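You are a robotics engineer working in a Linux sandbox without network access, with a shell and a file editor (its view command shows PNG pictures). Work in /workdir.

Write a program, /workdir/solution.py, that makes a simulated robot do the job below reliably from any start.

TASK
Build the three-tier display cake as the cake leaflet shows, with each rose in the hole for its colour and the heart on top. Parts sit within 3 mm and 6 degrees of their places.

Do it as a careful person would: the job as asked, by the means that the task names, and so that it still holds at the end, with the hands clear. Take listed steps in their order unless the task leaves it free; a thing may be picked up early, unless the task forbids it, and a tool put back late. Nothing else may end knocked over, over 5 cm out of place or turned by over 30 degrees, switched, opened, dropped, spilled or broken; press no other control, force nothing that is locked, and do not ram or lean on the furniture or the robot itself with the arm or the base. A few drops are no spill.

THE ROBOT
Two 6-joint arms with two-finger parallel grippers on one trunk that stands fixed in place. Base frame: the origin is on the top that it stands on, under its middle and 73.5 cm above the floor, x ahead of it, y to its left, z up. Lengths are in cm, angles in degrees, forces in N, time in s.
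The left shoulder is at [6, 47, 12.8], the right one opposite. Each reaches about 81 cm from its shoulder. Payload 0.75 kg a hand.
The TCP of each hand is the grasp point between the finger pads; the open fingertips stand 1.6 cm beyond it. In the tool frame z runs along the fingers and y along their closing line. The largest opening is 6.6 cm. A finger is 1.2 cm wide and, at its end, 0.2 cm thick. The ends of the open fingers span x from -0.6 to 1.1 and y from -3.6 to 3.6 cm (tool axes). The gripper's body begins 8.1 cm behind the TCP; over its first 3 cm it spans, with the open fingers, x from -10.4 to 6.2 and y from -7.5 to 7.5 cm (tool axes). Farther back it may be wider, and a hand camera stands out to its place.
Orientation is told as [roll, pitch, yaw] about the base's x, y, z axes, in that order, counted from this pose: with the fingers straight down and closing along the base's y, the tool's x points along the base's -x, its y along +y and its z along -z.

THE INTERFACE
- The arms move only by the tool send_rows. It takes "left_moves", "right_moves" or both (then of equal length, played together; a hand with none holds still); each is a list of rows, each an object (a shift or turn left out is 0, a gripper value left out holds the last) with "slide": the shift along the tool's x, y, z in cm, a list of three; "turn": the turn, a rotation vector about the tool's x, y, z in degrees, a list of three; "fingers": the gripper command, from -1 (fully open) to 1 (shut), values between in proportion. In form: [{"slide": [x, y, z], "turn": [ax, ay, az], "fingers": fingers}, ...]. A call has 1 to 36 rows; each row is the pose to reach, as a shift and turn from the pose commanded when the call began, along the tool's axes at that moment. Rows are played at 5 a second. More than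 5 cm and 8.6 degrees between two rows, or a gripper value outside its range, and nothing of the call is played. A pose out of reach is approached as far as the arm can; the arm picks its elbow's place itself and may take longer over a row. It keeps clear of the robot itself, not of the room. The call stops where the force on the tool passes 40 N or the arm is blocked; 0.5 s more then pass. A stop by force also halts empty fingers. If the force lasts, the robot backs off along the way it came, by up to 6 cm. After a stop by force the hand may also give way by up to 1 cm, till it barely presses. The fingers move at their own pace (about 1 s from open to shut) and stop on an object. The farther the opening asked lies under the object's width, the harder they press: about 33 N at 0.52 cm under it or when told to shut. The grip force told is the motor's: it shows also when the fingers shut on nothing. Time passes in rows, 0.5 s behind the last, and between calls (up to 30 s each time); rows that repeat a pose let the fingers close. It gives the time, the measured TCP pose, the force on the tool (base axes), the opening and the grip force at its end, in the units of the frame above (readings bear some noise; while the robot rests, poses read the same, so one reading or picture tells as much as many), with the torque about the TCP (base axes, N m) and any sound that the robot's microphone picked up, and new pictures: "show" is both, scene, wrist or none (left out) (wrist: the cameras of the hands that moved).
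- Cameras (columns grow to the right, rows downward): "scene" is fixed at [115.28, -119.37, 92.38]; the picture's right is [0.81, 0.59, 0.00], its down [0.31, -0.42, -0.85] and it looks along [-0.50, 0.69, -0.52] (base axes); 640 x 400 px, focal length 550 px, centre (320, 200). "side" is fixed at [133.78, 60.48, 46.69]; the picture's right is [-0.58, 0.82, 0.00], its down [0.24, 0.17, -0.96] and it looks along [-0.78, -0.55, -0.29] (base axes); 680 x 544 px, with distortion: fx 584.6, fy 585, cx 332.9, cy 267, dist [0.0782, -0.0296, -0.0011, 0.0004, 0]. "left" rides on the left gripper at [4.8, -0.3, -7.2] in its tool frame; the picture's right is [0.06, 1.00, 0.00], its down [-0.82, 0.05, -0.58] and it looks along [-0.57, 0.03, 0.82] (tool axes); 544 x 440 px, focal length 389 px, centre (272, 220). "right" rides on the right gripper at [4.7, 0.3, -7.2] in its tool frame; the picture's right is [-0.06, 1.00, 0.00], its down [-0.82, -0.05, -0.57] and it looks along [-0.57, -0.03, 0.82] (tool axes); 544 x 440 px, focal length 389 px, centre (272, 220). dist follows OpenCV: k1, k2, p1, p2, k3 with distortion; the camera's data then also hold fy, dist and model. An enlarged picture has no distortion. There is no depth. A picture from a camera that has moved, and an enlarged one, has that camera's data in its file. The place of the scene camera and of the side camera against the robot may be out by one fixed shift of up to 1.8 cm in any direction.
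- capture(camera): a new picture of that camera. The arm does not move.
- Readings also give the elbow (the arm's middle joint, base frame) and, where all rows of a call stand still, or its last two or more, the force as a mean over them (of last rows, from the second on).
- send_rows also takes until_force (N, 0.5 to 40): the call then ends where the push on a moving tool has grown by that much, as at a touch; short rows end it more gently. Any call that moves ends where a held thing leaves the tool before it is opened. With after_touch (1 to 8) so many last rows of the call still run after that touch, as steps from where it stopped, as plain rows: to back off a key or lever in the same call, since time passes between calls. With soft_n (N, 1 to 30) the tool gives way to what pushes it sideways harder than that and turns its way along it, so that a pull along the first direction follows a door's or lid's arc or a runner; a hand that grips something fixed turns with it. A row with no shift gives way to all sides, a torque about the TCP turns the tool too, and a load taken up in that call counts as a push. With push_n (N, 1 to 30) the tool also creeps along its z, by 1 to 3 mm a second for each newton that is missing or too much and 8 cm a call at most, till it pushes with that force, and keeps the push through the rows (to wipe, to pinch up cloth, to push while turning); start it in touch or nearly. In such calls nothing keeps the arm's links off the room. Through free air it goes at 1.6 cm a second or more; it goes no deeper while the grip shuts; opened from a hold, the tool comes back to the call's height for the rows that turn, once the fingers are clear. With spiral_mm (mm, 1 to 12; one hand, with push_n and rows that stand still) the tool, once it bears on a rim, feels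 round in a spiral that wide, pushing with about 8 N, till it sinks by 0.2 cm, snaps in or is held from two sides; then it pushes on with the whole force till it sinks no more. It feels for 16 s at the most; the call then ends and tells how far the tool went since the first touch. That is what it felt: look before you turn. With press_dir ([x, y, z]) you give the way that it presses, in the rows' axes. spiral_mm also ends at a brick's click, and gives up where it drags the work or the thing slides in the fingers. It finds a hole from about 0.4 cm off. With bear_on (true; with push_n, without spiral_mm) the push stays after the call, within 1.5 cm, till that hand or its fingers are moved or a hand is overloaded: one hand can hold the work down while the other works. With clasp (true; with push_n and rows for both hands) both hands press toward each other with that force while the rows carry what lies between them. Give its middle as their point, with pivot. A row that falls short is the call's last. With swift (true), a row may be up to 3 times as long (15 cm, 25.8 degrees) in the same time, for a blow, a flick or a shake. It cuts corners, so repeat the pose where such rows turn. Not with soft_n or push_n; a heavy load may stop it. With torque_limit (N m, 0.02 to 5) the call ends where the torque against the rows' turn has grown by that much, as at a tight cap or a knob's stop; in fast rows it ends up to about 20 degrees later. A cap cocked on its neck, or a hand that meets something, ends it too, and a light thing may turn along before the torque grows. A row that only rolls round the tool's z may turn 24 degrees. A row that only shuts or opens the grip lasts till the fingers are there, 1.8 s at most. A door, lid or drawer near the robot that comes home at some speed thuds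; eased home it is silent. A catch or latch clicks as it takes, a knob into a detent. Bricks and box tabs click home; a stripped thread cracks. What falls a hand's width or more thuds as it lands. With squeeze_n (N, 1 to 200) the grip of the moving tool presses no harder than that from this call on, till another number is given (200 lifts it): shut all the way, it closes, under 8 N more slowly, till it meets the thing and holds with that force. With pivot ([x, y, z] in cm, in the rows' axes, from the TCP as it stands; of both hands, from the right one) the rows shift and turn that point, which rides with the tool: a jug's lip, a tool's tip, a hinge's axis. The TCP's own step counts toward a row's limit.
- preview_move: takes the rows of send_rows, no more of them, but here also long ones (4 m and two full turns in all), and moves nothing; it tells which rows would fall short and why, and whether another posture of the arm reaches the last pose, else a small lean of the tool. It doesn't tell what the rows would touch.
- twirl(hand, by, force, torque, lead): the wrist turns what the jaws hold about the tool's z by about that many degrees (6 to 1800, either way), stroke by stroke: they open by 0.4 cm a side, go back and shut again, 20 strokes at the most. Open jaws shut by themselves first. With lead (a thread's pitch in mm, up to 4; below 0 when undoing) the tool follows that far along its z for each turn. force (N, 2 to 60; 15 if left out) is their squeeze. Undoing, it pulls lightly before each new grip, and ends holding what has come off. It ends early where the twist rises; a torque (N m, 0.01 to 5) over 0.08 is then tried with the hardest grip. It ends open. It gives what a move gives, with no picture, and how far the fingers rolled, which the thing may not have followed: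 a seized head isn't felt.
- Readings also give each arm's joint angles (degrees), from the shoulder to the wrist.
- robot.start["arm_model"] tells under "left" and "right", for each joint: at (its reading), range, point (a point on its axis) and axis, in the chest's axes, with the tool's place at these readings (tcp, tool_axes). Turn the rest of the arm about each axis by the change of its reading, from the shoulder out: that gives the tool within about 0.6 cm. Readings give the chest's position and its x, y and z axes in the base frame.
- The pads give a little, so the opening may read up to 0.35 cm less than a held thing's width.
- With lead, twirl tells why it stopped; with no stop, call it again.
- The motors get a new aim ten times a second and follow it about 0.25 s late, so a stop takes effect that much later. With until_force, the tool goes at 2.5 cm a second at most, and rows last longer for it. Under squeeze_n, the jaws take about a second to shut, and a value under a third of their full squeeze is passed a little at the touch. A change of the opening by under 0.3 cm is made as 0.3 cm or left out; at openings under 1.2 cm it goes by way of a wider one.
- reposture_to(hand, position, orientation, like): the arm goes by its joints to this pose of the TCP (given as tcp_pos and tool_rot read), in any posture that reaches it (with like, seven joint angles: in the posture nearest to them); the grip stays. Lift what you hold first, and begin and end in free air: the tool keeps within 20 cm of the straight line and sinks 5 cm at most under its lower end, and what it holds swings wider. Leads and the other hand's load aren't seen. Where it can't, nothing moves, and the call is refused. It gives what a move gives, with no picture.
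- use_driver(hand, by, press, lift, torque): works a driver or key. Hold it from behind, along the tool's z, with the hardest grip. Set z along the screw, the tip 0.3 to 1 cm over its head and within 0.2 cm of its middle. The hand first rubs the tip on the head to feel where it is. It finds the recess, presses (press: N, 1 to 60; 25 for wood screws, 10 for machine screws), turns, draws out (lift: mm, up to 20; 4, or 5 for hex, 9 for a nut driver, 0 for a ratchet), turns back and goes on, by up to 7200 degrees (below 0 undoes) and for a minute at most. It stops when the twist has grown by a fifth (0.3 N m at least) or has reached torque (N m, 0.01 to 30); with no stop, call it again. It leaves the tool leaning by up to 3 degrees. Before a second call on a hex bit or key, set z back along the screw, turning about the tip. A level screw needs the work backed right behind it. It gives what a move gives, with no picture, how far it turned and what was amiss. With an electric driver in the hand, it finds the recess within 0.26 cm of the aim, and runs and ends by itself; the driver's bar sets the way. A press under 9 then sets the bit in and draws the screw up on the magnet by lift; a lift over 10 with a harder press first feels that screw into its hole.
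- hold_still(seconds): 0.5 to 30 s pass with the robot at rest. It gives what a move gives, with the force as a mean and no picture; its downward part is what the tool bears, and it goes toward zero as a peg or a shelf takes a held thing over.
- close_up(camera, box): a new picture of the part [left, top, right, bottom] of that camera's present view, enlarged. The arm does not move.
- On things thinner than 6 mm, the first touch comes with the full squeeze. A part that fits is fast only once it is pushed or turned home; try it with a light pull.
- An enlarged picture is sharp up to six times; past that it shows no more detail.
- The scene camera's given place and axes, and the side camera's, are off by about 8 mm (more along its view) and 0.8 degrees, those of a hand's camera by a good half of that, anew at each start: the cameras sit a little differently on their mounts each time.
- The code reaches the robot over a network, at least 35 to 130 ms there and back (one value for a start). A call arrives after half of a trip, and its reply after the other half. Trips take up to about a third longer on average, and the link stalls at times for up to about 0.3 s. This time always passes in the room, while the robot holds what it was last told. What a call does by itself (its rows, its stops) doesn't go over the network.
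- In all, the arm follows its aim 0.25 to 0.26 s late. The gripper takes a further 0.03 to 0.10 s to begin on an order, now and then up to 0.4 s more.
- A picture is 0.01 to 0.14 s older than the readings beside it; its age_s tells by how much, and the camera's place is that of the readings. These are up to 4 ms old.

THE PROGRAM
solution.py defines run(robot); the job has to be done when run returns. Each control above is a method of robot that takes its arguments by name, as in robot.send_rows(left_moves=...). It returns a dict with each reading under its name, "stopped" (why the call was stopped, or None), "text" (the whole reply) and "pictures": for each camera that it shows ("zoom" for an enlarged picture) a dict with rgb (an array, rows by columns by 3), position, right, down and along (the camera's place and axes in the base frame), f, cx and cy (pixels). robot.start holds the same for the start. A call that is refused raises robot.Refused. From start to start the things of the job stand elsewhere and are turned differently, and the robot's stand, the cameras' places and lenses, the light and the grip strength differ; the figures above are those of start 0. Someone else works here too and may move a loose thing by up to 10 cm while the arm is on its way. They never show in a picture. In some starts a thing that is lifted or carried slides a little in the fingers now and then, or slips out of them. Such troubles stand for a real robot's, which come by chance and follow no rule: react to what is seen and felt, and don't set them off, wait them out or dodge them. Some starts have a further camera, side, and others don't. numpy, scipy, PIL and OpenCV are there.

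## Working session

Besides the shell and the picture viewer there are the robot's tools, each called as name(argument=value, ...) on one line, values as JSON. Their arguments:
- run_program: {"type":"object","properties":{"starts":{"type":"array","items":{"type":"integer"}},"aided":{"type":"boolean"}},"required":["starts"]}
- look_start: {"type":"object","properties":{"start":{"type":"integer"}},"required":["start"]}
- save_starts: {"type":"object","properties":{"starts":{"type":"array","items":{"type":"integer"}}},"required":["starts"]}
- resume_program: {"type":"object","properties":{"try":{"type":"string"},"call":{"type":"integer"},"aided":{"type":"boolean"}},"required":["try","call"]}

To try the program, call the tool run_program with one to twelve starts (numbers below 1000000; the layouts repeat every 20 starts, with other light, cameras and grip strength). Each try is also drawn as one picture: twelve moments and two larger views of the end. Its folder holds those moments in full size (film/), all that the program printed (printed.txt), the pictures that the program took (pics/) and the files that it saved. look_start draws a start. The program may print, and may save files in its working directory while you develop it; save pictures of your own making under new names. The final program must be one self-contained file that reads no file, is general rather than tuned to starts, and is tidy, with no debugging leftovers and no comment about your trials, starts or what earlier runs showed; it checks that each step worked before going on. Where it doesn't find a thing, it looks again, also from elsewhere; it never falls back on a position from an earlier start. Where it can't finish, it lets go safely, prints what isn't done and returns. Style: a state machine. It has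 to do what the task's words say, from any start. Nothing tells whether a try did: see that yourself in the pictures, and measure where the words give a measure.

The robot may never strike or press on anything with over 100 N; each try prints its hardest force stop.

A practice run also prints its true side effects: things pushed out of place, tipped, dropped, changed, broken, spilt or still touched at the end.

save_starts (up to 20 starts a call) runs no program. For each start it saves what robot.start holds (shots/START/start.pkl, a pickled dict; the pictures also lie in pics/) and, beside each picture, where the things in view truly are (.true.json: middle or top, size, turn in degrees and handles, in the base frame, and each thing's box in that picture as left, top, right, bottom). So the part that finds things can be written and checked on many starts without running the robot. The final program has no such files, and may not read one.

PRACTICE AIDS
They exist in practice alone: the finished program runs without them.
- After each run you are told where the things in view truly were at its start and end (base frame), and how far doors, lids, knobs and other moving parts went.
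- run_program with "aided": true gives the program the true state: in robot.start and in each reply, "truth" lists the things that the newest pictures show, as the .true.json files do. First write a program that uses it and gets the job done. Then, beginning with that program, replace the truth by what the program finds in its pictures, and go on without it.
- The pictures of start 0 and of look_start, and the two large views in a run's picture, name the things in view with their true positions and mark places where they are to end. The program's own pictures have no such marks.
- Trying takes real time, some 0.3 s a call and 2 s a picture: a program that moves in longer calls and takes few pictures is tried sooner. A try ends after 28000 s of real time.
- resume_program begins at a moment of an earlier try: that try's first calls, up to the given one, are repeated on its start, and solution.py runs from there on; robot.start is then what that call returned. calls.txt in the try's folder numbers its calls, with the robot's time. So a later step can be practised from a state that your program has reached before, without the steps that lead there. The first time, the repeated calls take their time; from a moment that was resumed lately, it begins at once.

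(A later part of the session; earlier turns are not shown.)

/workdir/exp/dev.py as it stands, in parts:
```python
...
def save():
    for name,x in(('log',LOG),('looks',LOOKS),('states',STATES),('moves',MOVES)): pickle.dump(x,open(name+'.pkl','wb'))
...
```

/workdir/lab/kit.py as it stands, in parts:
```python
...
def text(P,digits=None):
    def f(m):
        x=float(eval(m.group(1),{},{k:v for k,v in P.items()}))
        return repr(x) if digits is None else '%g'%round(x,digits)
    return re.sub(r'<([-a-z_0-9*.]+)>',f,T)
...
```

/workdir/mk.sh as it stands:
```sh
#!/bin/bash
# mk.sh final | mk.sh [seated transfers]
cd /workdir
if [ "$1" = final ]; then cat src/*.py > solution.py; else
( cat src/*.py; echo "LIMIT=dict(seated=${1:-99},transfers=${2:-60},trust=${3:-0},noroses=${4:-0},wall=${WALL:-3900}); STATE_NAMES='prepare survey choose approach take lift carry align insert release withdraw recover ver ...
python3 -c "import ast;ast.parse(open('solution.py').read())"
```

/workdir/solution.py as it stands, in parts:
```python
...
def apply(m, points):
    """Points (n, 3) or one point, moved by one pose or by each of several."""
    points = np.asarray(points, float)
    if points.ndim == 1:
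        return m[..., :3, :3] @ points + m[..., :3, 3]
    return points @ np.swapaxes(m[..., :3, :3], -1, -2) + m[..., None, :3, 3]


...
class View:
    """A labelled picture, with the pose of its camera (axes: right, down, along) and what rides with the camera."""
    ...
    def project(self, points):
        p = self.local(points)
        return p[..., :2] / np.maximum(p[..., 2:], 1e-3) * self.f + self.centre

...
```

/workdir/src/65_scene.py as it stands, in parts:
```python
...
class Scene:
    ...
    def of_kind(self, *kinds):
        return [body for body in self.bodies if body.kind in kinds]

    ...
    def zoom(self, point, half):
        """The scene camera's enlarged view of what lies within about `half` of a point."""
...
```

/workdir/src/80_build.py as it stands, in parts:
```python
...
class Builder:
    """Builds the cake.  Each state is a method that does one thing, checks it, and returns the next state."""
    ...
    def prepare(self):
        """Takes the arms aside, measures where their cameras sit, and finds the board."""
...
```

```bash
cd /workdir; cat src/70_plan.py
```

```text
# ---------------------------------------------------------------------------------------------- places

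SUNK = {"pillar": 1.8, "red": 1.67, "pink": 1.67, "yellow": 1.67, "heart": 1.76, "middle": 0.7, "top": 0.7}
PILLAR_RISE = 4.0  # from a tier's top to the feet of the next
SYMMETRY = {"heart": 6, "middle": 3, "top": 3}  # how many turns of a part about its axis fit its place
LYING = {"pillar": (90, 1.0), "heart": (97, 0.7), **dict.fromkeys(ROSES, (85, 1.25))}  # the axis' tilt, the middle's height
LEAFLET_STEPS = [("bottom", ("pillar",)), ("bottom", ("pink", "red")), ("bottom", ("middle",)), ("middle", ("pillar",)),
                 ("middle", ("yellow",)), ("middle", ("top",)), ("top", ("heart",))]


class Place(Thing):
    """Where a part of some kind can be put on a bearer.  `sunk` is how deep it goes in; at 0 it only lies there."""

    def __init__(self, kind, bearer, offset, sunk):
        super().__init__(bearer.at @ offset, bearer=bearer)
        self.kind, self.sunk, self.final = kind, sunk, bearer.kind in TIER_TOP
        self.key = bearer.kind, *offset[:2, 3].round()
        self.turns = 1 if kind in SYMMETRY and not sunk else SYMMETRY.get(kind, len(SPINS))
        self.drops = (0, 1.0) if kind in ROSES and self.final else (0,)  # a stem that is well in slides home by itself

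    def filled(self):
        """A part as it will sit here."""
        part = Body(self.kind, self.at)
        part.seat = self
        return part

    def holds(self, body):
        """Whether a body sits in this place, as far as pictures can tell."""
        if body.kind != self.kind:
            return False
        at = inverse(self.at) @ body.at
        turned = wrap(bearing(at[:3, 0]), 360 / SYMMETRY[self.kind]) if self.kind in SYMMETRY else 0
        tilt_limit = 14 if self.kind in ROSES else 5
        middle = np.array([0, 0, 2.7]) if self.kind in ROSES else body.shape.middle
        return length(apply(at, middle) - middle) < 0.27 and angle_between(at[:3, 2], UP) < tilt_limit and abs(turned) < 6


@functools.cache
def places_on(tier, kind):
    """The places on a tier for a kind of part."""
    if kind == "heart":
        offsets = [UP * (KNOB_TOP[tier.kind] - SUNK[kind])]
    elif kind in TIER_TOP:
        offsets = [UP * (TIER_TOP[tier.kind] + PILLAR_RISE)]
    else:
        offsets = HOLES[tier.kind][kind] + UP * (TIER_TOP[tier.kind] - SUNK[kind])
    return [Place(kind, tier, pose(offset), SUNK[kind]) for offset in offsets]


def resting_places(part, board, bodies):
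    """Where a part can be put down to be taken anew: free bores of the racks first, then free spots to lie on."""
    kind, loose = part.kind, [body for body in bodies if body.kind not in ("table", "board")]

    def room(points):
        return np.min([body.distance(apply(board.at, points), 9) for body in loose], 0)

    if kind in SMALL_PARTS:
        bores = np.array([(x, y + offset, top) for x, y, _, _, top, radius, offsets in RACKS for offset in offsets
                          if (radius > 0.5) == (kind == "pillar")])
        for bore in bores[room(bores) > 2]:
            place = Place(kind, board, pose(bore - SUNK[kind] * UP), SUNK[kind])
            if part.failures[place.key] < 2:
                yield place
    shape = SHAPES[kind]
    spots = np.array(list(itertools.product(np.arange(-17, 19, 1.0), np.arange(-50, 51, 1.0), [0])))
    beyond = np.maximum(np.maximum(MAT_X[0] - spots[:, 0], spots[:, 0] - MAT_X[1]), np.abs(spots[:, 1]) - MAT_Y[1])
    spots[:, 2] = np.where(beyond < 0, BOARD_TOP, 0)
    racks = np.min([length(np.maximum(np.abs(spots[:, :2] - (x, y)) - (wide, long), 0)) for x, y, wide, long, *_ in RACKS], 0)
    free = np.minimum.reduce([room(spots + UP), racks + 1, np.abs(beyond - 0.4) + 1]) - shape.radius
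    free[apply(board.at, spots)[:, 0] > 62] = 0
    worth = np.minimum(free, 3) - 0.02 * np.abs(spots[:, 1]) - 0.5 * (beyond > 0)
    rest = pose(LYING[kind][1] * UP, spin(1, LYING[kind][0])) @ pose(-shape.middle) if kind in LYING else pose()
    for _ in range(14):
        best = np.where(free > 0.7, worth, -np.inf).argmax()
        if free[best] > 0.7:
            free[length(spots - spots[best]) < 7] = 0
            for angle in range(0, 360 if kind in SMALL_PARTS else 120, 30):
                place = Place(kind, board, pose(spots[best], spin(2, angle)) @ rest, 0)
                if part.bearer or length(place.middle - part.at[:3, 3]) > 1.5:
                    yield place


# ---------------------------------------------------------------------------------------------- grasps

PAD = np.array([0.45, 0, 1.0])  # where the fingers are to bear on a part, in the tool's axes
SPINS = np.arange(0, 360, 10)
TILTS = (-112, -100, -80, -66, -57, -54, -45, -35, -20, 0, 15, 27, 36, 43, 50, 56, 62, 68, 75, 82, 90, 105, 112, 120, 140, 160)
FINGER_ROOM = 0.3  # the least between each open finger and the part
STAND_OFF = 4.5  # how far the hand keeps from a grasp before and after it
FINGER_GAP, HAND_GAP = 0.3, 1.3  # the gaps to other things that count as one unit of safety
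BALL_EXCESS = 0.3  # how far the balls stand out over the hand that they cover


@dataclasses.dataclass
class Grip:
    """A way to pinch a part about a centre (y, z), with the closing line leaning out of the part's level.

    The hand can turn about that line (tilts) and about the part's axis (spins).  The pads lie `short` of the centre.
    """

    centre: tuple
    width: float
    worth: float = 0
    lean: float = 0
    short: float = 0
    spins: tuple = tuple(SPINS)
    tilts: tuple = TILTS
    stagger: float = 0  # shifts the spins from one tilt to the next, so that a narrow gap isn't missed

    def tools(self, tilt):
        """The tool's poses in the part's axes, for all spins."""
        pad = pose([-self.short * np.sign(tilt), *self.centre], spin(0, self.lean) @ tool_rot(0, tilt))
        return pose(rot=spin(2, SPINS + self.stagger * tilt)) @ pad @ pose(-PAD)


ROSE_GRIPS = [Grip((0, 2.9), 2.6), *(Grip((0, 2.7), 2.6, -0.5, lean, tilts=TILTS[3:19]) for lean in (20, -20)),
              *(Grip((0, 2.6), 2.6, -0.8, lean, tilts=range(52, 64), stagger=2.5) for lean in (42, -42)),
              *(Grip((0, 1.85), 3.7, -0.7, lean, tilts=(90,)) for lean in (90, -90))]
GRIPS = {
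    "pillar": [Grip((0, 3.5), 1.8, 0.2), Grip((0, 4.2), 1.8)],
    "heart": [Grip((0, 4.4), 0.62, 0.3, spins=(90, 270)), Grip((0, 4.9), 4.5, 0.1, spins=(0, 180)),
              Grip((0, 4.9), 4.5, 0, 0, 0.45, (0, 180)),
              *(Grip((0.56 * side, 4.44), 3.8, -0.3, 45 * side, 0.45, (0, 180)) for side in (1, -1))],
    "middle": [Grip((0, 6.4), 1.74, tilts=TILTS[9:19])], "top": [Grip((0, 5.8), 1.74, tilts=TILTS[9:19])],
    **dict.fromkeys(ROSES, ROSE_GRIPS)}


class Grasps:
    """The ways to hold a kind of part: a table of tool poses in the part's axes, by grip and tilt and then by spin."""

    def __init__(self, kind):
        rows = [(grip, tilt) for grip in GRIPS[kind] for tilt in grip.tilts]
        self.kind, self.widths = kind, np.array([grip.width for grip, _ in rows])
        self.tools = np.array([grip.tools(tilt) for grip, tilt in rows])
        self.allowed = np.array([np.isin(SPINS, grip.spins) for grip, _ in rows])
        self.worth = np.array([grip.worth - 0.006 * abs(tilt - 48) for grip, tilt in rows])[:, None]

    def safety(self, arm, at, bodies, allowed=True):
        """For each grasp on a part at a pose how safe the arm's posture is; 1 is ample, under 0 it can't be."""
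        tools = at @ self.tools
        result = np.where(allowed, spare_travel(arm.joints_for(tools)), -1)
        for width in np.unique(self.widths):
            some = (result > 0) & (self.widths == width)[:, None]
            if some.any():
                result[some] = tool_safety(arm, tools[some], width + 2 * FINGER_ROOM, bodies, Body(self.kind, at))
        return result

    def at_place(self, arm, place, bodies):
        """For each grasp how safely the part can be put in a place, at the best of its turns there."""
        table = np.max([self.safety(arm, raised(place.at, drop * UP), bodies) - 0.1 * drop for drop in place.drops], 0)
        return np.max([np.roll(table, shift, 1) for shift in range(0, len(SPINS), len(SPINS) // place.turns)], 0)

    def best(self, *tables):
        """The index of the best grasp for all of the tables, and its least safety."""
        least = np.min(tables, 0)
        merit = np.minimum(least, 1.2) + 0.1 * np.sum(tables, 0) + self.worth * np.clip(least, 0, 1)
        index = np.unravel_index(merit.argmax(), merit.shape)
        return index, least[index]


grasps_of = functools.cache(Grasps)


def tool_safety(arm, tools, opening, bodies, part):
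    """How safe the arm is at tool poses where its open fingers stand about a part."""
    q = arm.joints_for(tools)
    result = np.minimum(spare_travel(q), spare_travel(arm.joints_for(raised(tools, 2 * UP))) + 0.5).clip(None, 2)
    some = result > 0
    result[some] = np.minimum(result[some], finger_clearance(tools[some], opening, bodies, 2 * FINGER_GAP) / FINGER_GAP)
    some = result > 0
    result[some] = np.minimum(result[some], hand_safety(arm.balls(q[some], opening), bodies + [part]))
    return result


def hand_safety(balls, bodies):
    """How safe sets of balls are among the bodies.  If there is no other way, they may graze what stands firm."""
    firm = [body for body in bodies if body.kind in ("table", "board", "bottom")]
    to_firm, to_rest = ((clearance(balls, some, 2 * HAND_GAP) + BALL_EXCESS) / HAND_GAP for some in (firm, set(bodies) - set(firm)))
    return np.minimum(to_rest, np.maximum(to_firm, 0.1 + 0.3 * to_firm))


# ---------------------------------------------------------------------------------------------- planning

@dataclasses.dataclass
class Transfer:
    """A part that an arm is to take by a grasp (an index into the table) and put in a place."""

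    arm: Arm
    part: Body
    place: Place
    grasp: tuple
    safety: float

    def __lt__(self, other):
        return self.safety < other.safety

    @property
    def tool(self):
        """The tool's pose in the part's axes."""
        return grasps_of(self.part.kind).tools[self.grasp]

    @property
    def width(self):
        return grasps_of(self.part.kind).widths[self.grasp[0]]


class Planner:
    """Chooses transfers among bodies as they lie now, or as they will lie later."""

    def __init__(self, arms, board, bodies):
        self.arms, self.board, self.bodies = arms, board, bodies
        self.loose = [body for body in bodies if body.kind in SUNK and not body.seat]
        self.picking, self.placing = functools.cache(self.picking), functools.cache(self.placing)

    def others(self, part):
        return [body for body in self.bodies if body is not part]

    def picking(self, arm, part):
        grasps = grasps_of(part.kind)
        table = grasps.safety(arm, part.at, self.others(part), grasps.allowed)
        return np.minimum(table, 2 - 0.35 * part.failures[arm.side])

    def placing(self, arm, place):
        middle = apply(place.at, SHAPES[place.kind].middle)
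        return grasps_of(place.kind).at_place(arm, place, [body for body in self.bodies if length(body.middle - middle) > 1.5])

    def is_blocked(self, part, place):
        """Whether another loose part lies where this one is to go."""
        balls = moved_balls(raised(place.at, place.sunk * UP), body_balls(part.kind))
        return clearance(balls[None], set(self.loose) - {part}, 1)[0] < 0.3

    def direct(self, part, place):
        """The safest way to bring a part to a place in one go."""
        best, free = grasps_of(part.kind).best, not self.is_blocked(part, place)
        return max(Transfer(arm, part, place, *best(self.picking(arm, part), free * self.placing(arm, place))) for arm in self.arms)

    def amended(self, transfer, tool):
        """The transfer by the best of the grasps that are like a pose of the tool."""
        arm, part, grasps = transfer.arm, transfer.part, grasps_of(transfer.part.kind)
        apart = length(turn_of((inverse(tool) @ part.at @ grasps.tools)[..., :3, :3].reshape(-1, 3, 3))).reshape(grasps.allowed.shape)
        like = grasps.allowed & (apart < 15) & (grasps.widths == transfer.width)[:, None]
        picking = np.minimum(grasps.safety(arm, part.at, self.others(part), like), 1.3) * (1 - apart.clip(0, 15) / 40)
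        return Transfer(arm, part, transfer.place, *grasps.best(picking, self.placing(arm, transfer.place).clip(0.05)))

    def allotted(self, parts, places):
        """Direct transfers that fill the places with parts of their kinds, shared out so that all are safest."""
        transfers = []
        for kind in sorted({place.kind for place in places}):
            table = [[self.direct(part, place) for place in places if place.kind == kind] for part in parts if part.kind == kind]
            if table:
                costs = [[-min(max(t.safety, 0), 1) ** 0.5 - 0.01 * t.safety for t in row] for row in table]
                transfers += [table[row][column] for row, column in zip(*linear_sum_assignment(costs))]
        return transfers

    def urgency(self, transfer, places):
        """How hard the transfer would be once the other places are filled."""
        grasps = grasps_of(transfer.part.kind)
        filled = self.others(transfer.part) + [place.filled() for place in places if place is not transfer.place]
        later = grasps.best(self.picking(transfer.arm, transfer.part), grasps.at_place(transfer.arm, transfer.place, filled))
        return 0.01 * length(transfer.place.middle - transfer.arm.shoulder) - min(later[1], 1)

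    def aside(self, part, onward=lambda rest: 1.0, enough=1.0, later=()):
        """The safest transfer to a resting place, or None.  `onward` tells how safely the part can go on from there."""
        grasps, others, best = grasps_of(part.kind), self.others(part), None
        takers = [arm for arm in self.arms if self.picking(arm, part).max() > 0]
        ease = min(max(self.picking(arm, part).max() for arm in self.arms) / 1.15, 1)
        for rest in resting_places(part, self.board, others + list(later)) if takers else ():
            first = max(Transfer(arm, part, rest, *grasps.best(self.picking(arm, part) / ease, grasps.at_place(arm, rest, others)))
                        for arm in takers)
            if first.safety > (best.safety if best else 0):
                first.safety = min(first.safety, onward(rest))
                best = first if first.safety > (best.safety if best else 0) else best
            if best and best.safety >= enough:
                break
        return best and dataclasses.replace(best, safety=min(best.safety, self.picking(best.arm, part)[best.grasp]))

    def detour(self, part, place, then):
        """A transfer to a resting place from which the part can go on to its place, among the bodies of a later plan."""
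        grasps, later = grasps_of(part.kind), then.others(part)
        givers = [arm for arm in self.arms if then.placing(arm, place).max() > 0]

        def onward(rest):
            return max(grasps.best(grasps.safety(arm, rest.at, later, grasps.allowed), then.placing(arm, place))[1] for arm in givers)

        return givers and self.aside(part, onward, min(1, max(then.placing(arm, place).max() for arm in givers) - 0.1), later)

    def clearing(self, parts, places):
        """A transfer that takes a loose part out of the way between the other parts and their places, or None."""
        for other in self.loose:
            rest = [part for part in parts if part is not other]
            if any(length(thing.middle - other.middle) < other.radius + 9 for thing in rest + places):
                then = Planner(self.arms, self.board, self.others(other))
                if any(transfer.safety > 0.35 for transfer in then.allotted(rest, places)) and (transfer := self.aside(other)):
                    return transfer
        return None

    def choose(self, parts, places):
        """The next transfer toward filling the places, or None."""
        transfers, indirect = self.allotted(parts, places), None
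        for needed in (0.7, 0.35, 0.02) if transfers else ():
            if safe := [transfer for transfer in transfers if transfer.safety >= needed]:
                return max(safe, key=lambda transfer: self.urgency(transfer, places))
            if indirect is None:
                pairs = {part: place for part in parts for place in places if place.kind == part.kind}
                pairs |= {transfer.part: transfer.place for transfer in transfers}
                indirect = [self.detour(part, place, self) for part, place in pairs.items() if not self.is_blocked(part, place)]
                indirect = [transfer for transfer in indirect + [self.clearing(parts, places)] if transfer]
            if indirect and max(indirect).safety >= max(needed, max(transfers).safety + np.clip(max(transfers).safety, 0, 0.2)):
                return max(indirect)
        return None

    def foresee(self, steps, tiers):
        """A transfer that fetches a part early which the growing cake would put out of reach, or None.

        `steps` are the leaflet's steps that are left, `tiers` the tiers that are in the cake.
        """
        cake, tiers = [body for body in self.bodies if body not in self.loose], dict(tiers)
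        for index, (tier, kinds) in enumerate(steps):
            places = [place for kind in kinds for place in places_on(tiers[tier], kind)]
            later = {kind for _, others in steps[index + 1:] for kind in others} - set(kinds)
            then = Planner(self.arms, self.board, cake + [part for part in self.loose if part.kind in later])
            for transfer in then.allotted(self.loose, places) if index else ():
                detour = transfer.safety < 0.6 and self.detour(transfer.part, transfer.place, then)
                if detour and detour.safety > max(transfer.safety + np.clip(transfer.safety, 0, 0.25), 0.02):
                    return detour
            placed = [place.filled() for place in places]
            cake, tiers = cake + placed, tiers | {body.kind: body for body in placed}
        return None

    def set_down(self, arm, places):
        """The first of some places in which the arm can put what it holds, or else the safest: the part's pose there."""
        part, best = arm.held, (0, None)
        for place in places:
            turns = pose(rot=spin(2, np.arange(place.turns) * 360 / place.turns))
            poses = np.concatenate([raised(place.at, drop * UP) @ turns for drop in place.drops])
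            tools = poses @ inverse(part.offset)
            safety = tool_safety(arm, tools, arm.opening + 2 * FINGER_ROOM, self.others(part), Body(part.kind, place.at))
            merit = np.minimum(safety, 1.3) - 0.2 * np.repeat(place.drops, place.turns)
            index = (merit - 0.002 * np.abs(arm.joints_for(tools) - arm.q).max(1)).argmax()
            if safety[index] > best[0]:
                best = safety[index], Thing(poses[index], bearer=place)
            if best[0] > (0.02 if place.final else 0.6):
                break
        return best[1]


def widest_opening(tool, width, bodies):
    """The opening that leaves the fingers as much room to a part between them as to the things about it."""
    rooms = np.array([1.0, 0.8, 0.65, 0.5, 0.4, FINGER_ROOM])
    gaps = [min(finger_clearance(tool[None], width + 2 * room, bodies, 2)[0],
                clearance(moved_balls(tool[None], carriage_balls(width + 2 * room)), bodies, 2)[0] + BALL_EXCESS) for room in rooms]
    return min(width + 2 * rooms[(np.minimum(rooms, gaps) + 0.25 * rooms).argmax()], FULL_OPENING)


def way_out(arm, tool, bodies):
    """The freest straight way for the open hand from a pose, between back along the fingers and upward."""
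    ways = unit([UP * share - tool[:3, 2] * (1 - share) for share in (0, 0.3, 0.6, 1)])
    merits = []
    for way in ways:
        tools = np.array([raised(tool, way * far) for far in (0.7, 1.4, 2.2, 3.2, STAND_OFF)])
        q = arm.joints_for(tools)
        merits.append(min(finger_clearance(tools, arm.opening_asked, bodies, 0.5).min(), spare_travel(q).min(),
                          clearance(arm.balls(q, arm.opening_asked), bodies, 1.5).min() / 3) - 0.03 * len(merits))
    return ways[np.argmax(merits)]


def viewpoints(arm, point, away, elevations, other_eye, bodies, screens):
    """Joints, clear of the bodies, at which the hand's camera sees a point past the screens; the nearest come first."""
    count = 1500
    outward = (spin(2, RANDOM.uniform(0, 360, count)) @ spin(1, 90 - RANDOM.uniform(*elevations, count)))[..., 2]
    eyes = point + outward * RANDOM.uniform(away, 1.25 * away, (count, 1))
    roll = np.where(RANDOM.random(count) < 0.6, RANDOM.normal(0, 20, count), RANDOM.uniform(-180, 180, count))
    rot = tool_rot(bearing(-outward), angle_between(outward, UP), roll) @ spin(1, 27)
    tools = pose(eyes - rot @ CAMERA_IN_TOOL, rot)
    q = arm.joints_for(tools)
    good = (spare_travel(q) > 1) & (np.abs(q[:, 3]) < 125) & (np.abs(tools[:, :2, 3] - [50, 0]) < [28, 60]).all(1)
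    good &= np.abs(outward @ unit(other_eye - point)) < 0.87
    good[good] = arm.gaps(q[good], bodies, 3) > 2.8
    sight = np.linspace(point + 4 * outward[good], eyes[good], 12, axis=1)
    good[good] = clearance(np.pad(sight, ((0, 0), (0, 0), (0, 1))), screens, 1) > 0.8
    return sorted(q[good][:12], key=lambda joints: np.abs(joints - arm.q).max())
```

```bash
cd /workdir; ls pics | head -40; cat unwarp.py | head -40; ls runs | head -12; ls runs/001*/pics | head -30
```

```text
from cams import *
def unwarp(c,P,uv,r,z0,z1,k=100,grid=.5):
    P=np.array(P,float); d=np.linalg.norm(P-c.p); B=c.p+c.ray(uv)*d
    v=B-c.p; e=np.cross(v,[0,0,1]); e/=np.linalg.norm(e)
    Z,Rr=np.meshgrid(np.arange(z1,z0,-1/k),np.arange(-r,r,1/k),indexing='ij')
    m=c.proj(B+Rr[...,None]*e+Z[...,None]*[0,0,1]).astype(np.float32)
    im=cv2.remap(c.img,m[...,0],m[...,1],cv2.INTER_CUBIC); ov=im.copy()
    for z in np.arange(np.ceil(z0/grid)*grid,z1,grid):
        y=int((z1-z)*k); cv2.line(ov,(0,y),(im.shape[1],y),(0,255,255),1); cv2.putText(im,'%.1f'%z,(0,y),0,.45,(0,0,255),1); cv2.putText(ov,'%.1f'%z,(0,y),0,.45,(0,0,255),1)
    for x in np.arange(np.ceil(-r/grid)*grid,r,grid):
        cv2.line(ov,(int((x+r)*k),0),(int((x+r)*k),im.shape[0]),(0,255,255) if abs(x)>.01 else(0,0,255),1)
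    print('elev',np.degrees(np.arcsin(-v[2]/np.linalg.norm(v))))
    return cv2.addWeighted(im,.6,ov,.4,0)
def side(ims):
    h=max(i.shape[0] for i in ims); return np.hstack([np.pad(i,((0,h-i.shape[0]),(0,6),(0,0))) for i in ims])
if __name__=='__main__':
    c=load('runs/007_start6/pics/003_zoom.png'); h=load('runs/003_start0/pics/009_zoom.png')
    wr('v/a.png',side([unwarp(c,[58.3,.8,1.2],[326,446],1.5,-.4,7,130),unwarp(c,[61.1,7.5,1.2],[550,373],1.7,-.4,4.6,170),unwarp(h,[56.1,24.4,4.9],[612,196],1.7,-4.4,.4,170),unwarp(h,[65,20,0],[372,415],1.5,-.3,7.2,130)]))
002_start1
003_start0
004_start1
005_start2
005_start6
005_start7
006_start6
007_start6
008_start6
008_start7
009_start0
009_start1ls: cannot access 'runs/001*/pics': No such file or directory
```

```bash
cd /workdir; for r in 002_start1 003_start0 004_start1; do echo $r; ls runs/$r/pics | grep png | tr '\n' ' '; echo; done; python3 - <<'E'
from PIL import Image, ImageDraw
import glob
fs=sorted(glob.glob('/workdir/runs/002_start1/pics/*.png'))+sorted(glob.glob('/workdir/runs/004_start1/pics/*.png'))
fs=fs[:48]
im=Image.new('RGB',(8*200,6*130))
for i,f in enumerate(fs):
    p=Image.open(f).convert('RGB'); p.thumbnail((200,130)); im.paste(p,(i%8*200,i//8*130)); ImageDraw.Draw(im).text((i%8*200,i//8*130),f[14:17]+f[-13:-4],fill=(0,0,255))
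im.save('v/a.png')
E
```

```text
002_start1
000_scene.png 000_side.png 
003_start0

004_start1
ls: cannot access 'runs/003_start0/pics': No such file or directory
ls: cannot access 'runs/004_start1/pics': No such file or directory
```

View /workdir/v/a.png

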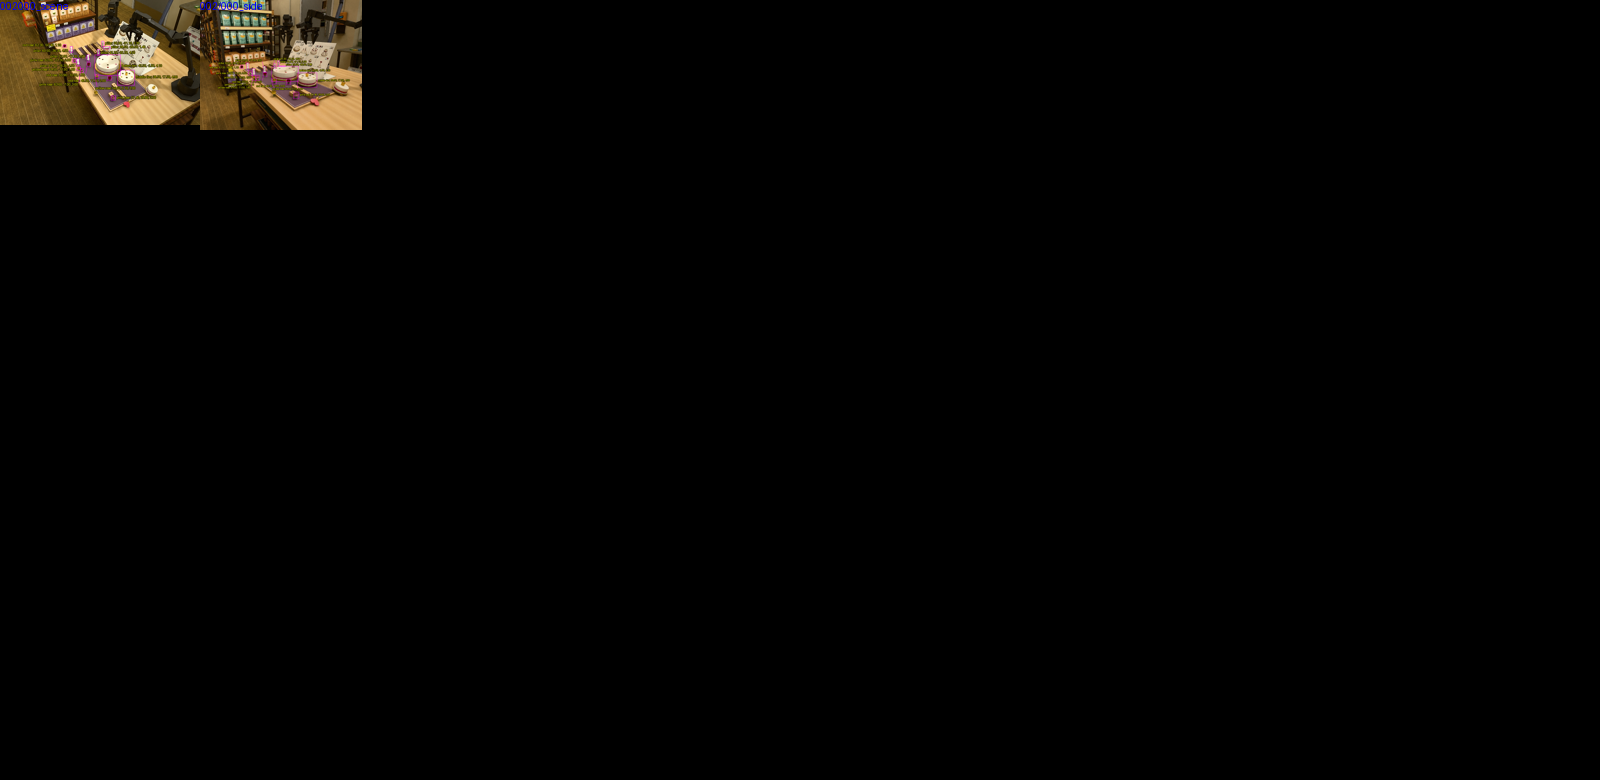

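```bash
cd /workdir; python3 - <<'E'
from PIL import Image, ImageDraw
import glob,os
im=Image.new('RGB',(6*266,4*166))
for j,r in enumerate(['026_start301','026_start302','026_start304','026_start306']):
    fs=sorted(glob.glob(f'/workdir/runs/{r}/pics/*zoom.png'))[:6]
    for i,f in enumerate(fs):
        p=Image.open(f).convert('RGB'); s=p.size; p.thumbnail((266,166)); im.paste(p,(i*266,j*166)); ImageDraw.Draw(im).text((i*266,j*166),os.path.basename(f)+str(s),fill=(0,0,255))
im.save('v/a.png')
E
```

```text
(no output)
```

View /workdir/v/a.png

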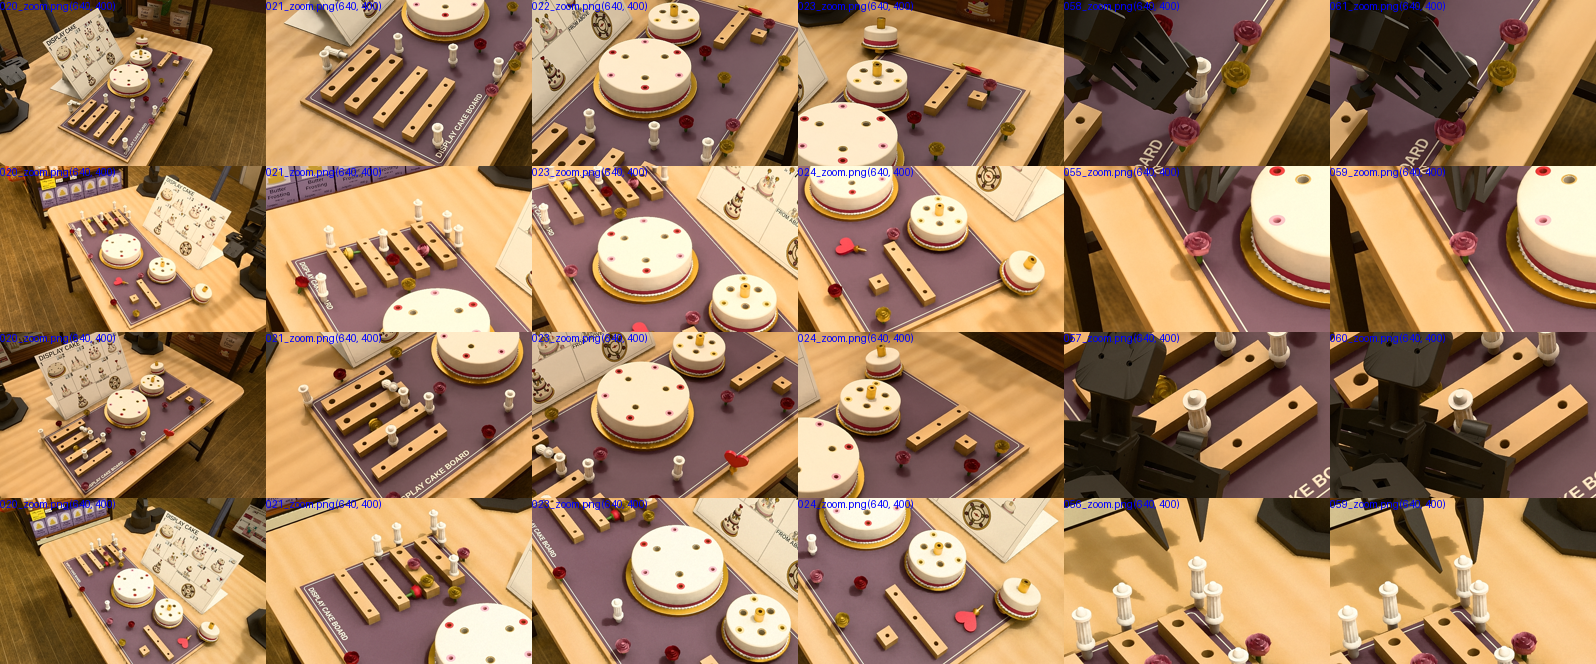

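```bash
cd /workdir; sed -n 1,276p src/65_scene.py
```

```text
# ---------------------------------------------------------------------------------------------- the scene

KIT = {"bottom": 1, "middle": 1, "top": 1, **SMALL_PARTS}
USUAL_BOARD, USUAL_LEAFLET = pose([45, 0, 0]), pose([29, 0, 0])
NAMES = {kind: kind for kind in SHAPES} | {tier: tier + " tier" for tier in TIER_TOP} | {rose: rose + " rose" for rose in ROSES}
WHOLE_TABLE = [(48, -27, 2), (48, 0, 2), (48, 27, 2)]


def flat_spread(shift, angle):
    """The doubt of something that lies flat on the table."""
    return spread([shift, shift, 0.001], [0.001, 0.001, angle])


def fit_mount(mount, views):
    """The camera's pose in the tool's axes, from its views of the fingers, which are given in those axes."""
    camera = Thing(mount)
    for reaches in ((40, 28, 18, 10), (8, 5, 3)):
        start, camera.at, camera.doubt = camera.at, mount, spread(0.4, 0.5)
        for view, fingers in views:
            view.bearer, view.offset = camera, np.eye(4)
            adjust([view], fingers, [camera], reaches, start=[start])
            start = camera.at
    return camera.at


def presence(body, views, others):
    """How much of a body the views show where it should be, and how much of it they show to be something else."""
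    points, labels = probes_of(body.kind)
    shown = absent = 0
    for view in views:
        if view.may_show(body) and (weight := view.detail(body)):
            sight = ((apply(inverse(body.at), view.eye) - body.shape.middle) @ SIGHT_LINES.T).argmax()
            chances = view.chances_in_sight(apply(body.at, points[sight, :INNER_PROBES]), set(others) - {body})
            own = (chances[:, body.labels].sum(1) + chances[np.arange(INNER_PROBES), labels[sight]]).mean() / 2
            shown, absent = shown + weight * own, absent + weight * ((chances.sum(1) - chances[:, FINGER]).mean() - own)
    return shown, absent


def hole_shows(part, views, others):
    """Whether the views show the hole bare in which a part should sit."""
    points = apply(part.seat.at, 0.25 * heading(np.arange(0, 360, 60)) + SUNK[part.kind] * UP)
    label = RINGS[part.kind][1] if part.kind in RINGS else BORE
    return sum(view.detail(part) * view.chances_in_sight(points, set(others) - {part})[:, label].mean() for view in views) > 0.6


def turn_by_feet(tier, views, others):
    """The turn about its axis that puts a tier's feet where the views show feet; 0 unless that is clear."""
    angles = np.arange(0, 360, 5)
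    ring = apply(tier.at, three(length(tier.shape.drums[-1, :2]), 180)[0] @ np.swapaxes(spin(2, angles), 1, 2) + 0.3 * UP)
    votes = np.zeros(len(angles))
    for view in views:
        toward = unit((view.eye - tier.middle) * [1, 1, 0])
        front = spin(2, np.array([-40, -15, 15, 40])) @ toward * 0.9
        points = (ring[:, None] + front).reshape(-1, 3)
        pixels = view.project(points)
        far, label, _ = cast_all([other for other in others if view.may_show(other)] + view.screens(), view.eye, view.rays(pixels))
        seen = view.shows(points) & ((far > length(points - view.eye)) | (label == FOOT))
        votes += (seen * (view.chances_at(pixels[None])[0][:, [FOOT, PLATE, KNOB]] @ [1, 0.7, 0.7] - 0.25)).reshape(len(angles), -1).mean(1)
    votes = votes.reshape(3, -1).sum(0)
    return angles[votes.argmax()] if votes.max() > max(votes[0], 0) + 0.25 else 0


class Scene:
    """What is known of the things on the table, and the looking that keeps it true."""

    def __init__(self, robot, arms):
        self.robot, self.arms = robot, arms
        self.camera = View(robot.start["pictures"]["scene"])
        self.board = Body("board", USUAL_BOARD)
        self.bodies, self.strayed, self.lost_at = [self.board], [], []

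    def of_kind(self, *kinds):
        return [body for body in self.bodies if body.kind in kinds]

    def missing(self):
        return [kind for kind, count in KIT.items() for _ in range(count - len(self.of_kind(kind)))]

    def zoom(self, point, half):
        """The scene camera's enlarged view of what lies within about `half` of a point."""
        camera, point = self.camera, np.asarray(point, float)
        reach = np.clip(half * camera.f / length(point - camera.eye) / camera.size[1], 1 / 12, 0.45) * camera.size
        centre = np.clip(camera.project(point), reach, camera.size - reach)
        box = np.round(np.r_[centre - reach, centre + reach]).astype(int).tolist()
        view = View(self.robot.close_up(camera="scene", box=box)["pictures"]["zoom"], camera)
        view.obstacles = [body for arm in self.arms for body in arm.bodies()]
        return view

    def hand_view(self, arm):
        view = View(arm.picture(), arm.hand, arm.mount)
        view.riders = [(kind, inverse(arm.mount) @ at) for kind, at in arm.fingers()]
        view.obstacles = [body for other in self.arms if other is not arm for body in other.bodies()]
        view.arm, view.q, view.is_sure = arm, arm.q, len(arm.calibration.sightings) > 3
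        return view

    def find_board(self):
        """Finds the board, the leaflet and the scene camera's true pose; tells whether it did."""
        view, told, trials = self.zoom(USUAL_BOARD[:3, 3], 42), self.camera.at, []
        view.ride_on(None)
        for shift in itertools.product((0, -2.5, 2.5), (0, -2.5, 2.5), (0,)):
            board = Body("board", raised(USUAL_BOARD, shift), flat_spread(2.5, 0.001))
            view.at, view.doubt = told, spread(1.5, 0.8)
            outlines = adjust([view], [board], [view, board], (12, 8, 5, 3), start=[rough_camera(view, [board])])
            trials.append((agreement(outlines), len(trials), view.at, board.at))
            if trials[-1][0] > 0.5:
                break
        fit, _, view.at, self.board.at = max(trials)
        self.camera.at, self.camera.doubt, self.board.doubt = view.at, spread(0.5, 0.3), flat_spread(0.1, 0.1)
        self.find_leaflet(view)
        return fit > 0.2

    def find_leaflet(self, view):
        leaflet = Body("leaflet", USUAL_LEAFLET, flat_spread(6, 8))
        adjust([view], [leaflet], [leaflet], (50, 35, 24, 16, 10, 6, 4), self.bodies)
        self.bodies = [body for body in self.bodies if body.kind != "leaflet"] + [leaflet]

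    def loosen(self, body, slack=1.0):
        """Allows for what may have happened to a body since it was last seen."""
        if body.is_held():
            hand = body.bearer.at
            axes = lever(body.middle - apply(hand, PAD)) @ np.kron(np.eye(2), hand[:3, :3])
            body.doubt = axes @ spread([0.15 * slack, 0.05, 0.15 * slack], np.array([2, 4, 2]) * slack) @ axes.T
        elif body.seat:
            body.doubt = spread(0.02 * slack, 0.2 * slack)
        elif body.kind in ("bottom", "leaflet", "board"):
            body.doubt = body.doubt + flat_spread(0.06 * slack, 0.4 * slack)
        else:
            body.doubt = body.doubt + spread(0.06 * slack, 1.5 * slack)

    def other_poses(self, body, views):
        """Poses that a body may have instead of the one it is thought to have."""
        if body.is_held():
            hand = body.bearer.at
            return [nudged(body.at, np.r_[0, 0, 0, angle * hand[:3, 1]], apply(hand, PAD)) for angle in (-70, -45, -20, 20, 45, 70)]
        if body.kind not in SMALL_PARTS:
            return [body.at @ pose(rot=spin(2, angle)) for angle in (-40, -20, 20, 40, 60)]
        poses = Search(views, set(self.bodies) - {body}).likely_poses(body.kind, body.middle + [[-3.5], [3.5]])
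        return poses + [body.at @ pose(7.6 * UP, spin(0, 180))] * (body.kind == "pillar")

    def hovering(self, body):
        """How far a loose small part clearly hovers over all that could bear it, or (below 0) is sunk into something."""
        if body.bearer or body.kind not in SMALL_PARTS:
            return 0
        corners = apply(body.at, body.shape.corners)
        room = min(other.distance(corners, 3).min() for other in self.bodies + [Table] if other is not body)
        may_be_in_hole = angle_between(body.axis, UP) < 20 and corners[:, 2].min() > BOARD_TOP - 0.2
        return room - np.clip(room, -np.inf if may_be_in_hole else -0.12, 0.3)

    def ground(self, body):
        """Moves a body that hovers or is sunk toward where it would be borne, as far as its doubt allows."""
        body.at = nudged(body.at, -self.hovering(body) * body.doubt[2] / (body.doubt[2, 2] + 0.003), body.middle)

    def refit(self, body, views, poses=None):
        """Fits a body afresh with all that it bears, from several poses.  It stays unless one is clearly better."""
        group = [other for other in self.bodies if body in other.chain()]

        def merit():
            shown, absent = presence(body, views, self.bodies)
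            return self.fit_of(group, views)[0] + 0.5 * (shown - absent) / (shown + absent + 0.3) - min(abs(self.hovering(body)), 0.3)

        poses = [body.at] + self.other_poses(body, views) if poses is None else poses
        trials = [(max(merit() + 0.15, 0.4), -1, body.at, body.doubt)]
        self.loosen(body, 4 if body.is_held() else 15)
        doubt = body.doubt
        for at in poses:
            body.at, body.doubt = at, doubt
            adjust(views, group, [body], (22, 14, 9, 6, 4), self.bodies)
            self.ground(body)
            trials.append((merit(), len(trials), body.at, body.doubt))
        body.at, body.doubt = max(trials)[2:]

    def fit_of(self, bodies, views, outlines=None):
        """The share of some bodies' outlines that lies on edges, and how many points of them the views show well."""
        outlines = outlines or [outline.seek(4) for outline in outlines_of(views, bodies, self.bodies)]
        weighed = [(outline, outline.view.detail(outline.body)) for outline in outlines if outline.body in bodies]
        count = sum(weight * len(outline.own) for outline, weight in weighed)
        return sum(weight * outline.matched().sum() for outline, weight in weighed) / (count + 5), count

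    def is_amiss(self, body, views, outlines=None, beyond_doubt=False):
        """Whether the views speak against a body being where it is thought to be."""
        shown, absent = presence(body, views, self.bodies) if body.kind in KIT else (1, 0)
        fit, count = self.fit_of([body], views, outlines)
        if beyond_doubt:
            return absent > max(0.35, 4 * shown) or (body.kind in TIER_TOP and count > 20 * body.radius and fit < 0.12)
        return absent > max(0.3, shown) or (count > 12 * body.radius and fit < 0.2)

    def lose(self, body):
        """Forgets a body and all that it bears.  The cake itself is kept, to be found again as a whole."""
        print(f"The {NAMES[body.kind]} has to be found anew.")
        self.lost_at.append(body.middle)
        for arm in self.arms:
            arm.held = None if arm.held is body else arm.held
        if body.kind == "bottom":
            self.strayed = [other for other in self.bodies if body in other.chain()]
        self.bodies = [other for other in self.bodies if body not in other.chain()]

    def look(self, arms, point=None, half=7, in_touch=False):
        """Takes pictures from the hands, and of a point with the scene camera, and brings what they show up to date."""
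        for arm in arms:
            arm.believe(arm.calibration.hand(arm.q))
            if arm.held and arm.is_shut():
                self.lose(arm.held)
            if in_touch or arm.is_laden():
                arm.hand.doubt = arm.hand.doubt + spread(0.12, 0.35)
        views = [self.hand_view(arm) for arm in arms] + ([] if point is None else [self.zoom(point, half)])
        shown = [body for body in self.bodies if any(view.may_show(body) for view in views)]
        movable = [body for body in shown if body is not self.board and not (body.seat and body.kind in SMALL_PARTS)]
        for body in movable:
            self.loosen(body)
        self.camera.doubt = self.camera.doubt + spread(0.005, 0.005)
        lookers = [arm.hand for arm in arms] + [self.camera]
        before = [(item, item.offset, item.doubt) for item in lookers + movable]
        starts = [self.rough_hand(view, shown) for view in views[:len(arms)]]
        outlines = adjust(views, shown, lookers + movable, (12, 7, 4, 3), start=starts)
        if amiss := [body for body in movable if self.is_amiss(body, views, outlines)]:
            for item, offset, doubt in before:
                item.offset, item.doubt = offset, doubt
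            sound = [body for body in shown if not set(amiss) & set(body.chain())]
            outlines = adjust(views, sound, lookers + [body for body in movable if body in sound], (12, 7, 4, 3), shown, starts)
        for part in shown:
            if part.seat and part.kind in SMALL_PARTS and hole_shows(part, views, shown):
                part.leave_seat()
                amiss.append(part)
        for body in sorted(amiss, key=lambda body: -body.radius):
            if body.kind == "leaflet":
                self.find_leaflet(self.zoom(USUAL_BOARD[:3, 3], 42))
            elif body in self.bodies and self.is_amiss(body, views):
                self.refit(body, views)
                if not body.is_held() and self.is_amiss(body, views, beyond_doubt=True):
                    self.lose(body)
        for body in movable:
            self.ground(body)
        for tier in set(self.of_kind("top")) & set(shown):
            if not tier.seat and (angle := turn_by_feet(tier, views, self.bodies)):
                tier.at, tier.doubt = tier.at @ pose(rot=spin(2, wrap(angle, 120))), spread(0.1, [1, 1, 5])
                adjust(views, [tier], [tier], (6, 4, 3), shown)
        for arm, view, (_, at, doubt) in zip(arms, views, before):
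            view.fit = agreement([outline for outline in outlines if outline.view is view])
            if view.fit < 0.25:
                arm.hand.at, arm.hand.doubt = at, doubt
            elif not in_touch and not arm.is_laden():
                arm.calibration.learn(arm.q, arm.hand.at, np.linalg.inv(arm.hand.doubt) - np.linalg.inv(doubt))
            arm.believe(arm.hand)
            view.ride_on(None)
        return views

    @staticmethod
    def rough_hand(view, bodies):
        """Where a hand's fit is to begin: where it is thought to be, unless that is very doubtful."""
        hand = view.bearer
        to_eye = lever(view.eye - hand.middle)
        view.doubt = to_eye @ hand.doubt @ to_eye.T
        if np.trace(view.doubt[:3, :3]) < 0.1 and np.trace(view.doubt[3:, 3:]) < 0.8:
            return hand.at
        return rough_camera(view, bodies) @ inverse(view.offset)

    def search(self, views, kinds):
        """Looks through views for missing things of some kinds.  It returns spots where those still missing may be."""
        for view in views:
            if view.arm:
                view.at = view.arm.calibration.links(view.q)[2] @ view.arm.mount
        large = [body for body in self.of_kind("leaflet", *TIER_TOP) if not body.bearer]
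        for body in large:
            self.loosen(body, 3)
        adjust(views, self.bodies, [self.camera] + large, (8, 5, 3))
        search = Search(views, self.bodies)
        for kind in kinds:
            while kind in self.missing() and (body := search.find(kind)):
                if kind == "bottom" and self.strayed:
                    self.bodies, cake, self.strayed = self.bodies + self.strayed, self.strayed[0], []
                    cake.at = body.at
                    self.refit(cake, views, body.at @ pose(rot=spin(2, np.arange(0, 360, 60))))
                    search = Search(views, self.bodies)
                else:
                    self.bodies.append(body)
        return search.hints
```

```bash
cd /workdir; ( cat src/*.py; cat <<'E'

def run(robot):
    import pickle
    b = Builder(robot)
    b.prepare()
    leaf = b.scene.of_kind("leaflet")[0]
    K = 45
    us, vs = np.meshgrid(np.arange(-21, 21, 1 / K), np.arange(30.2, 0, -1 / K))
    P = apply(leaf.at, np.stack([-13.54 * vs / 30.2, us, 27.01 * vs / 30.2], -1).reshape(-1, 3))
    out = np.zeros(us.shape + (3,), np.uint8); best = np.full(us.shape, 1e9)
    cam = b.scene.camera
    for v in (5, 15, 25):
        for u in (-15, -5, 5, 15):
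            p = apply(leaf.at, np.array([-13.54 * v / 30.2, u, 27.01 * v / 30.2]))
            reach = cam.size / 12; c = cam.project(p)
            pic = robot.close_up(camera="scene", box=np.round(np.r_[c - reach, c + reach]).astype(int).tolist())["pictures"]["zoom"]
            view = View(pic, cam)
            m = view.project(P).reshape(us.shape + (2,)).astype(np.float32)
            d = np.maximum(np.abs(m[..., 0] / 320 - 1), np.abs(m[..., 1] / 200 - 1))
            im = cv2.remap(np.asarray(pic["rgb"], np.uint8), m[..., 0], m[..., 1], cv2.INTER_CUBIC)
            out[d < best] = im[d < best]; best = np.minimum(best, d)
    cv2.imwrite("leaf.png", out[..., ::-1])
E
) > solution.py
```

```text
(no output)
```

run_program(starts=[302,4], aided=true)

```text
start 302: the program ran to its end; ended at 27 s after 29 calls; force stops 0; side effects: none; picture: runs/027_start302/film.png
truly, at the start (base frame, cm): bottom tier middle [53.5, 2.1, 4.1], turned 96.0 degrees; pillar middle [50.9, -27.3, 4.5], turned -156.0 degrees; pillar middle [36.9, -21.6, 4.5], turned 95.0 degrees; pillar middle [60.0, -33.4, 4.5], turned 9.0 degrees; pillar middle [36.5, -27.4, 4.5], turned -94.0 degrees; pillar middle [66.8, -19.0, 4.5], turned 37.0 degrees; red rose middle [69.2, -25.2, 1.7], turned 165.0 degrees; red rose middle [51.2, -22.0, 3.0], turned 118.0 degrees; middle tier middle [43.5, 22.5, 4.9], turned 90.0 degrees; red rose middle [69.5, 27.7, 1.8], turned -133.0 degrees; pink rose middle [68.0, -1.0, 3.0], turned 73.0 degrees; pink rose middle [43.8, -22.9, 2.6], turned -142.0 degrees; pillar middle [39.1, -36.1, 3.3], turned -5.0 degrees; pink rose middle [53.3, 21.0, 3.0], turned 63.0 degrees; yellow rose middle [56.9, -29.8, 2.3], turned 89.0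 degrees; yellow rose middle [51.8, -13.3, 3.0], turned -114.0 degrees
truly, at the end (base frame, cm): bottom tier middle [53.5, 2.1, 4.1], turned 96.0 degrees; pillar middle [50.9, -27.3, 4.5], turned -156.0 degrees; pillar middle [36.9, -21.6, 4.5], turned 95.0 degrees; pillar middle [60.0, -33.4, 4.5], turned 9.0 degrees; pillar middle [36.5, -27.4, 4.5], turned -94.0 degrees; pillar middle [66.8, -19.0, 4.5], turned 37.0 degrees; red rose middle [69.2, -25.2, 1.7], turned 165.0 degrees; red rose middle [51.2, -22.0, 3.0], turned 118.0 degrees; middle tier middle [43.5, 22.5, 4.9], turned 90.0 degrees; red rose middle [69.5, 27.7, 1.8], turned -133.0 degrees; pink rose middle [68.0, -1.0, 3.0], turned 73.0 degrees; pink rose middle [43.8, -22.9, 2.6], turned -142.0 degrees; pillar middle [39.1, -36.1, 3.3], turned -5.0 degrees; pink rose middle [53.3, 21.0, 3.0], turned 63.0 degrees; yellow rose middle [56.9, -29.8, 2.3], turned 89.0 degrees; yellow rose middle [51.8, -13.3, 3.0], turned -114.0 degrees

start 4: the program ran to its end; ended at 26 s after 29 calls; force stops 0; side effects: none; picture: runs/027_start4/film.png
truly, at the start (base frame, cm): bottom tier middle [42.5, -2.5, 4.1], turned 90.0 degrees; pillar middle [45.6, -24.7, 4.5], turned -108.0 degrees; pillar middle [49.8, -21.6, 4.5], turned 36.0 degrees; pillar middle [40.4, -25.0, 4.0], turned 139.0 degrees; pillar middle [32.6, -39.6, 4.5], turned 4.0 degrees; pillar middle [59.4, -8.9, 4.5], turned -15.0 degrees; red rose middle [30.1, -31.0, 1.8], turned -65.0 degrees; red rose middle [61.8, -16.5, 3.0], turned -39.0 degrees; middle tier middle [38.5, 17.5, 4.9], turned 90.0 degrees; red rose middle [61.3, 20.1, 3.0], turned -34.0 degrees; pink rose middle [47.5, -17.2, 3.0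], turned 79.0 degrees; pink rose middle [61.6, -38.2, 3.0], turned -7.0 degrees; pillar middle [51.5, -31.5, 4.5], turned -139.0 degrees; pink rose middle [52.2, 12.2, 3.0], turned -171.0 degrees; yellow rose middle [33.4, -18.5, 3.0], turned 61.0 degrees; yellow rose middle [45.3, -32.0, 2.2], turned 60.0 degrees
truly, at the end (base frame, cm): bottom tier middle [42.5, -2.5, 4.1], turned 90.0 degrees; pillar middle [45.6, -24.7, 4.5], turned -108.0 degrees; pillar middle [49.8, -21.6, 4.5], turned 36.0 degrees; pillar middle [40.4, -25.0, 4.0], turned 139.0 degrees; pillar middle [32.6, -39.6, 4.5], turned 4.0 degrees; pillar middle [59.4, -8.9, 4.5], turned -15.0 degrees; red rose middle [30.1, -31.0, 1.8], turned -65.0 degrees; red rose middle [61.8, -16.5, 3.0], turned -39.0 degrees; middle tier middle [38.5, 17.5, 4.9], turned 90.0 degrees; red rose middle [61.3, 20.1, 3.0], turned -34.0 degrees; pink rose middle [47.5, -17.2, 3.0], turned 79.0 degrees; pink rose middle [61.6, -38.2, 3.0], turned -7.0 degrees; pillar middle [51.5, -31.5, 4.5], turned -139.0 degrees; pink rose middle [52.2, 12.2, 3.0], turned -171.0 degrees; yellow rose middle [33.4, -18.5, 3.0], turned 61.0 degrees; yellow rose middle [45.3, -32.0, 2.2], turned 60.0 degrees
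```

```bash
cd /workdir; ./mk.sh final; cmp solution.py lab/solution_026.py && echo same; ls runs/027*
```

```text
same
runs/027_start302:
calls.txt
film
film.png
leaf.png
pics
printed.txt
solution.py

runs/027_start4:
calls.txt
film
film.png
leaf.png
pics
printed.txt
solution.py
```

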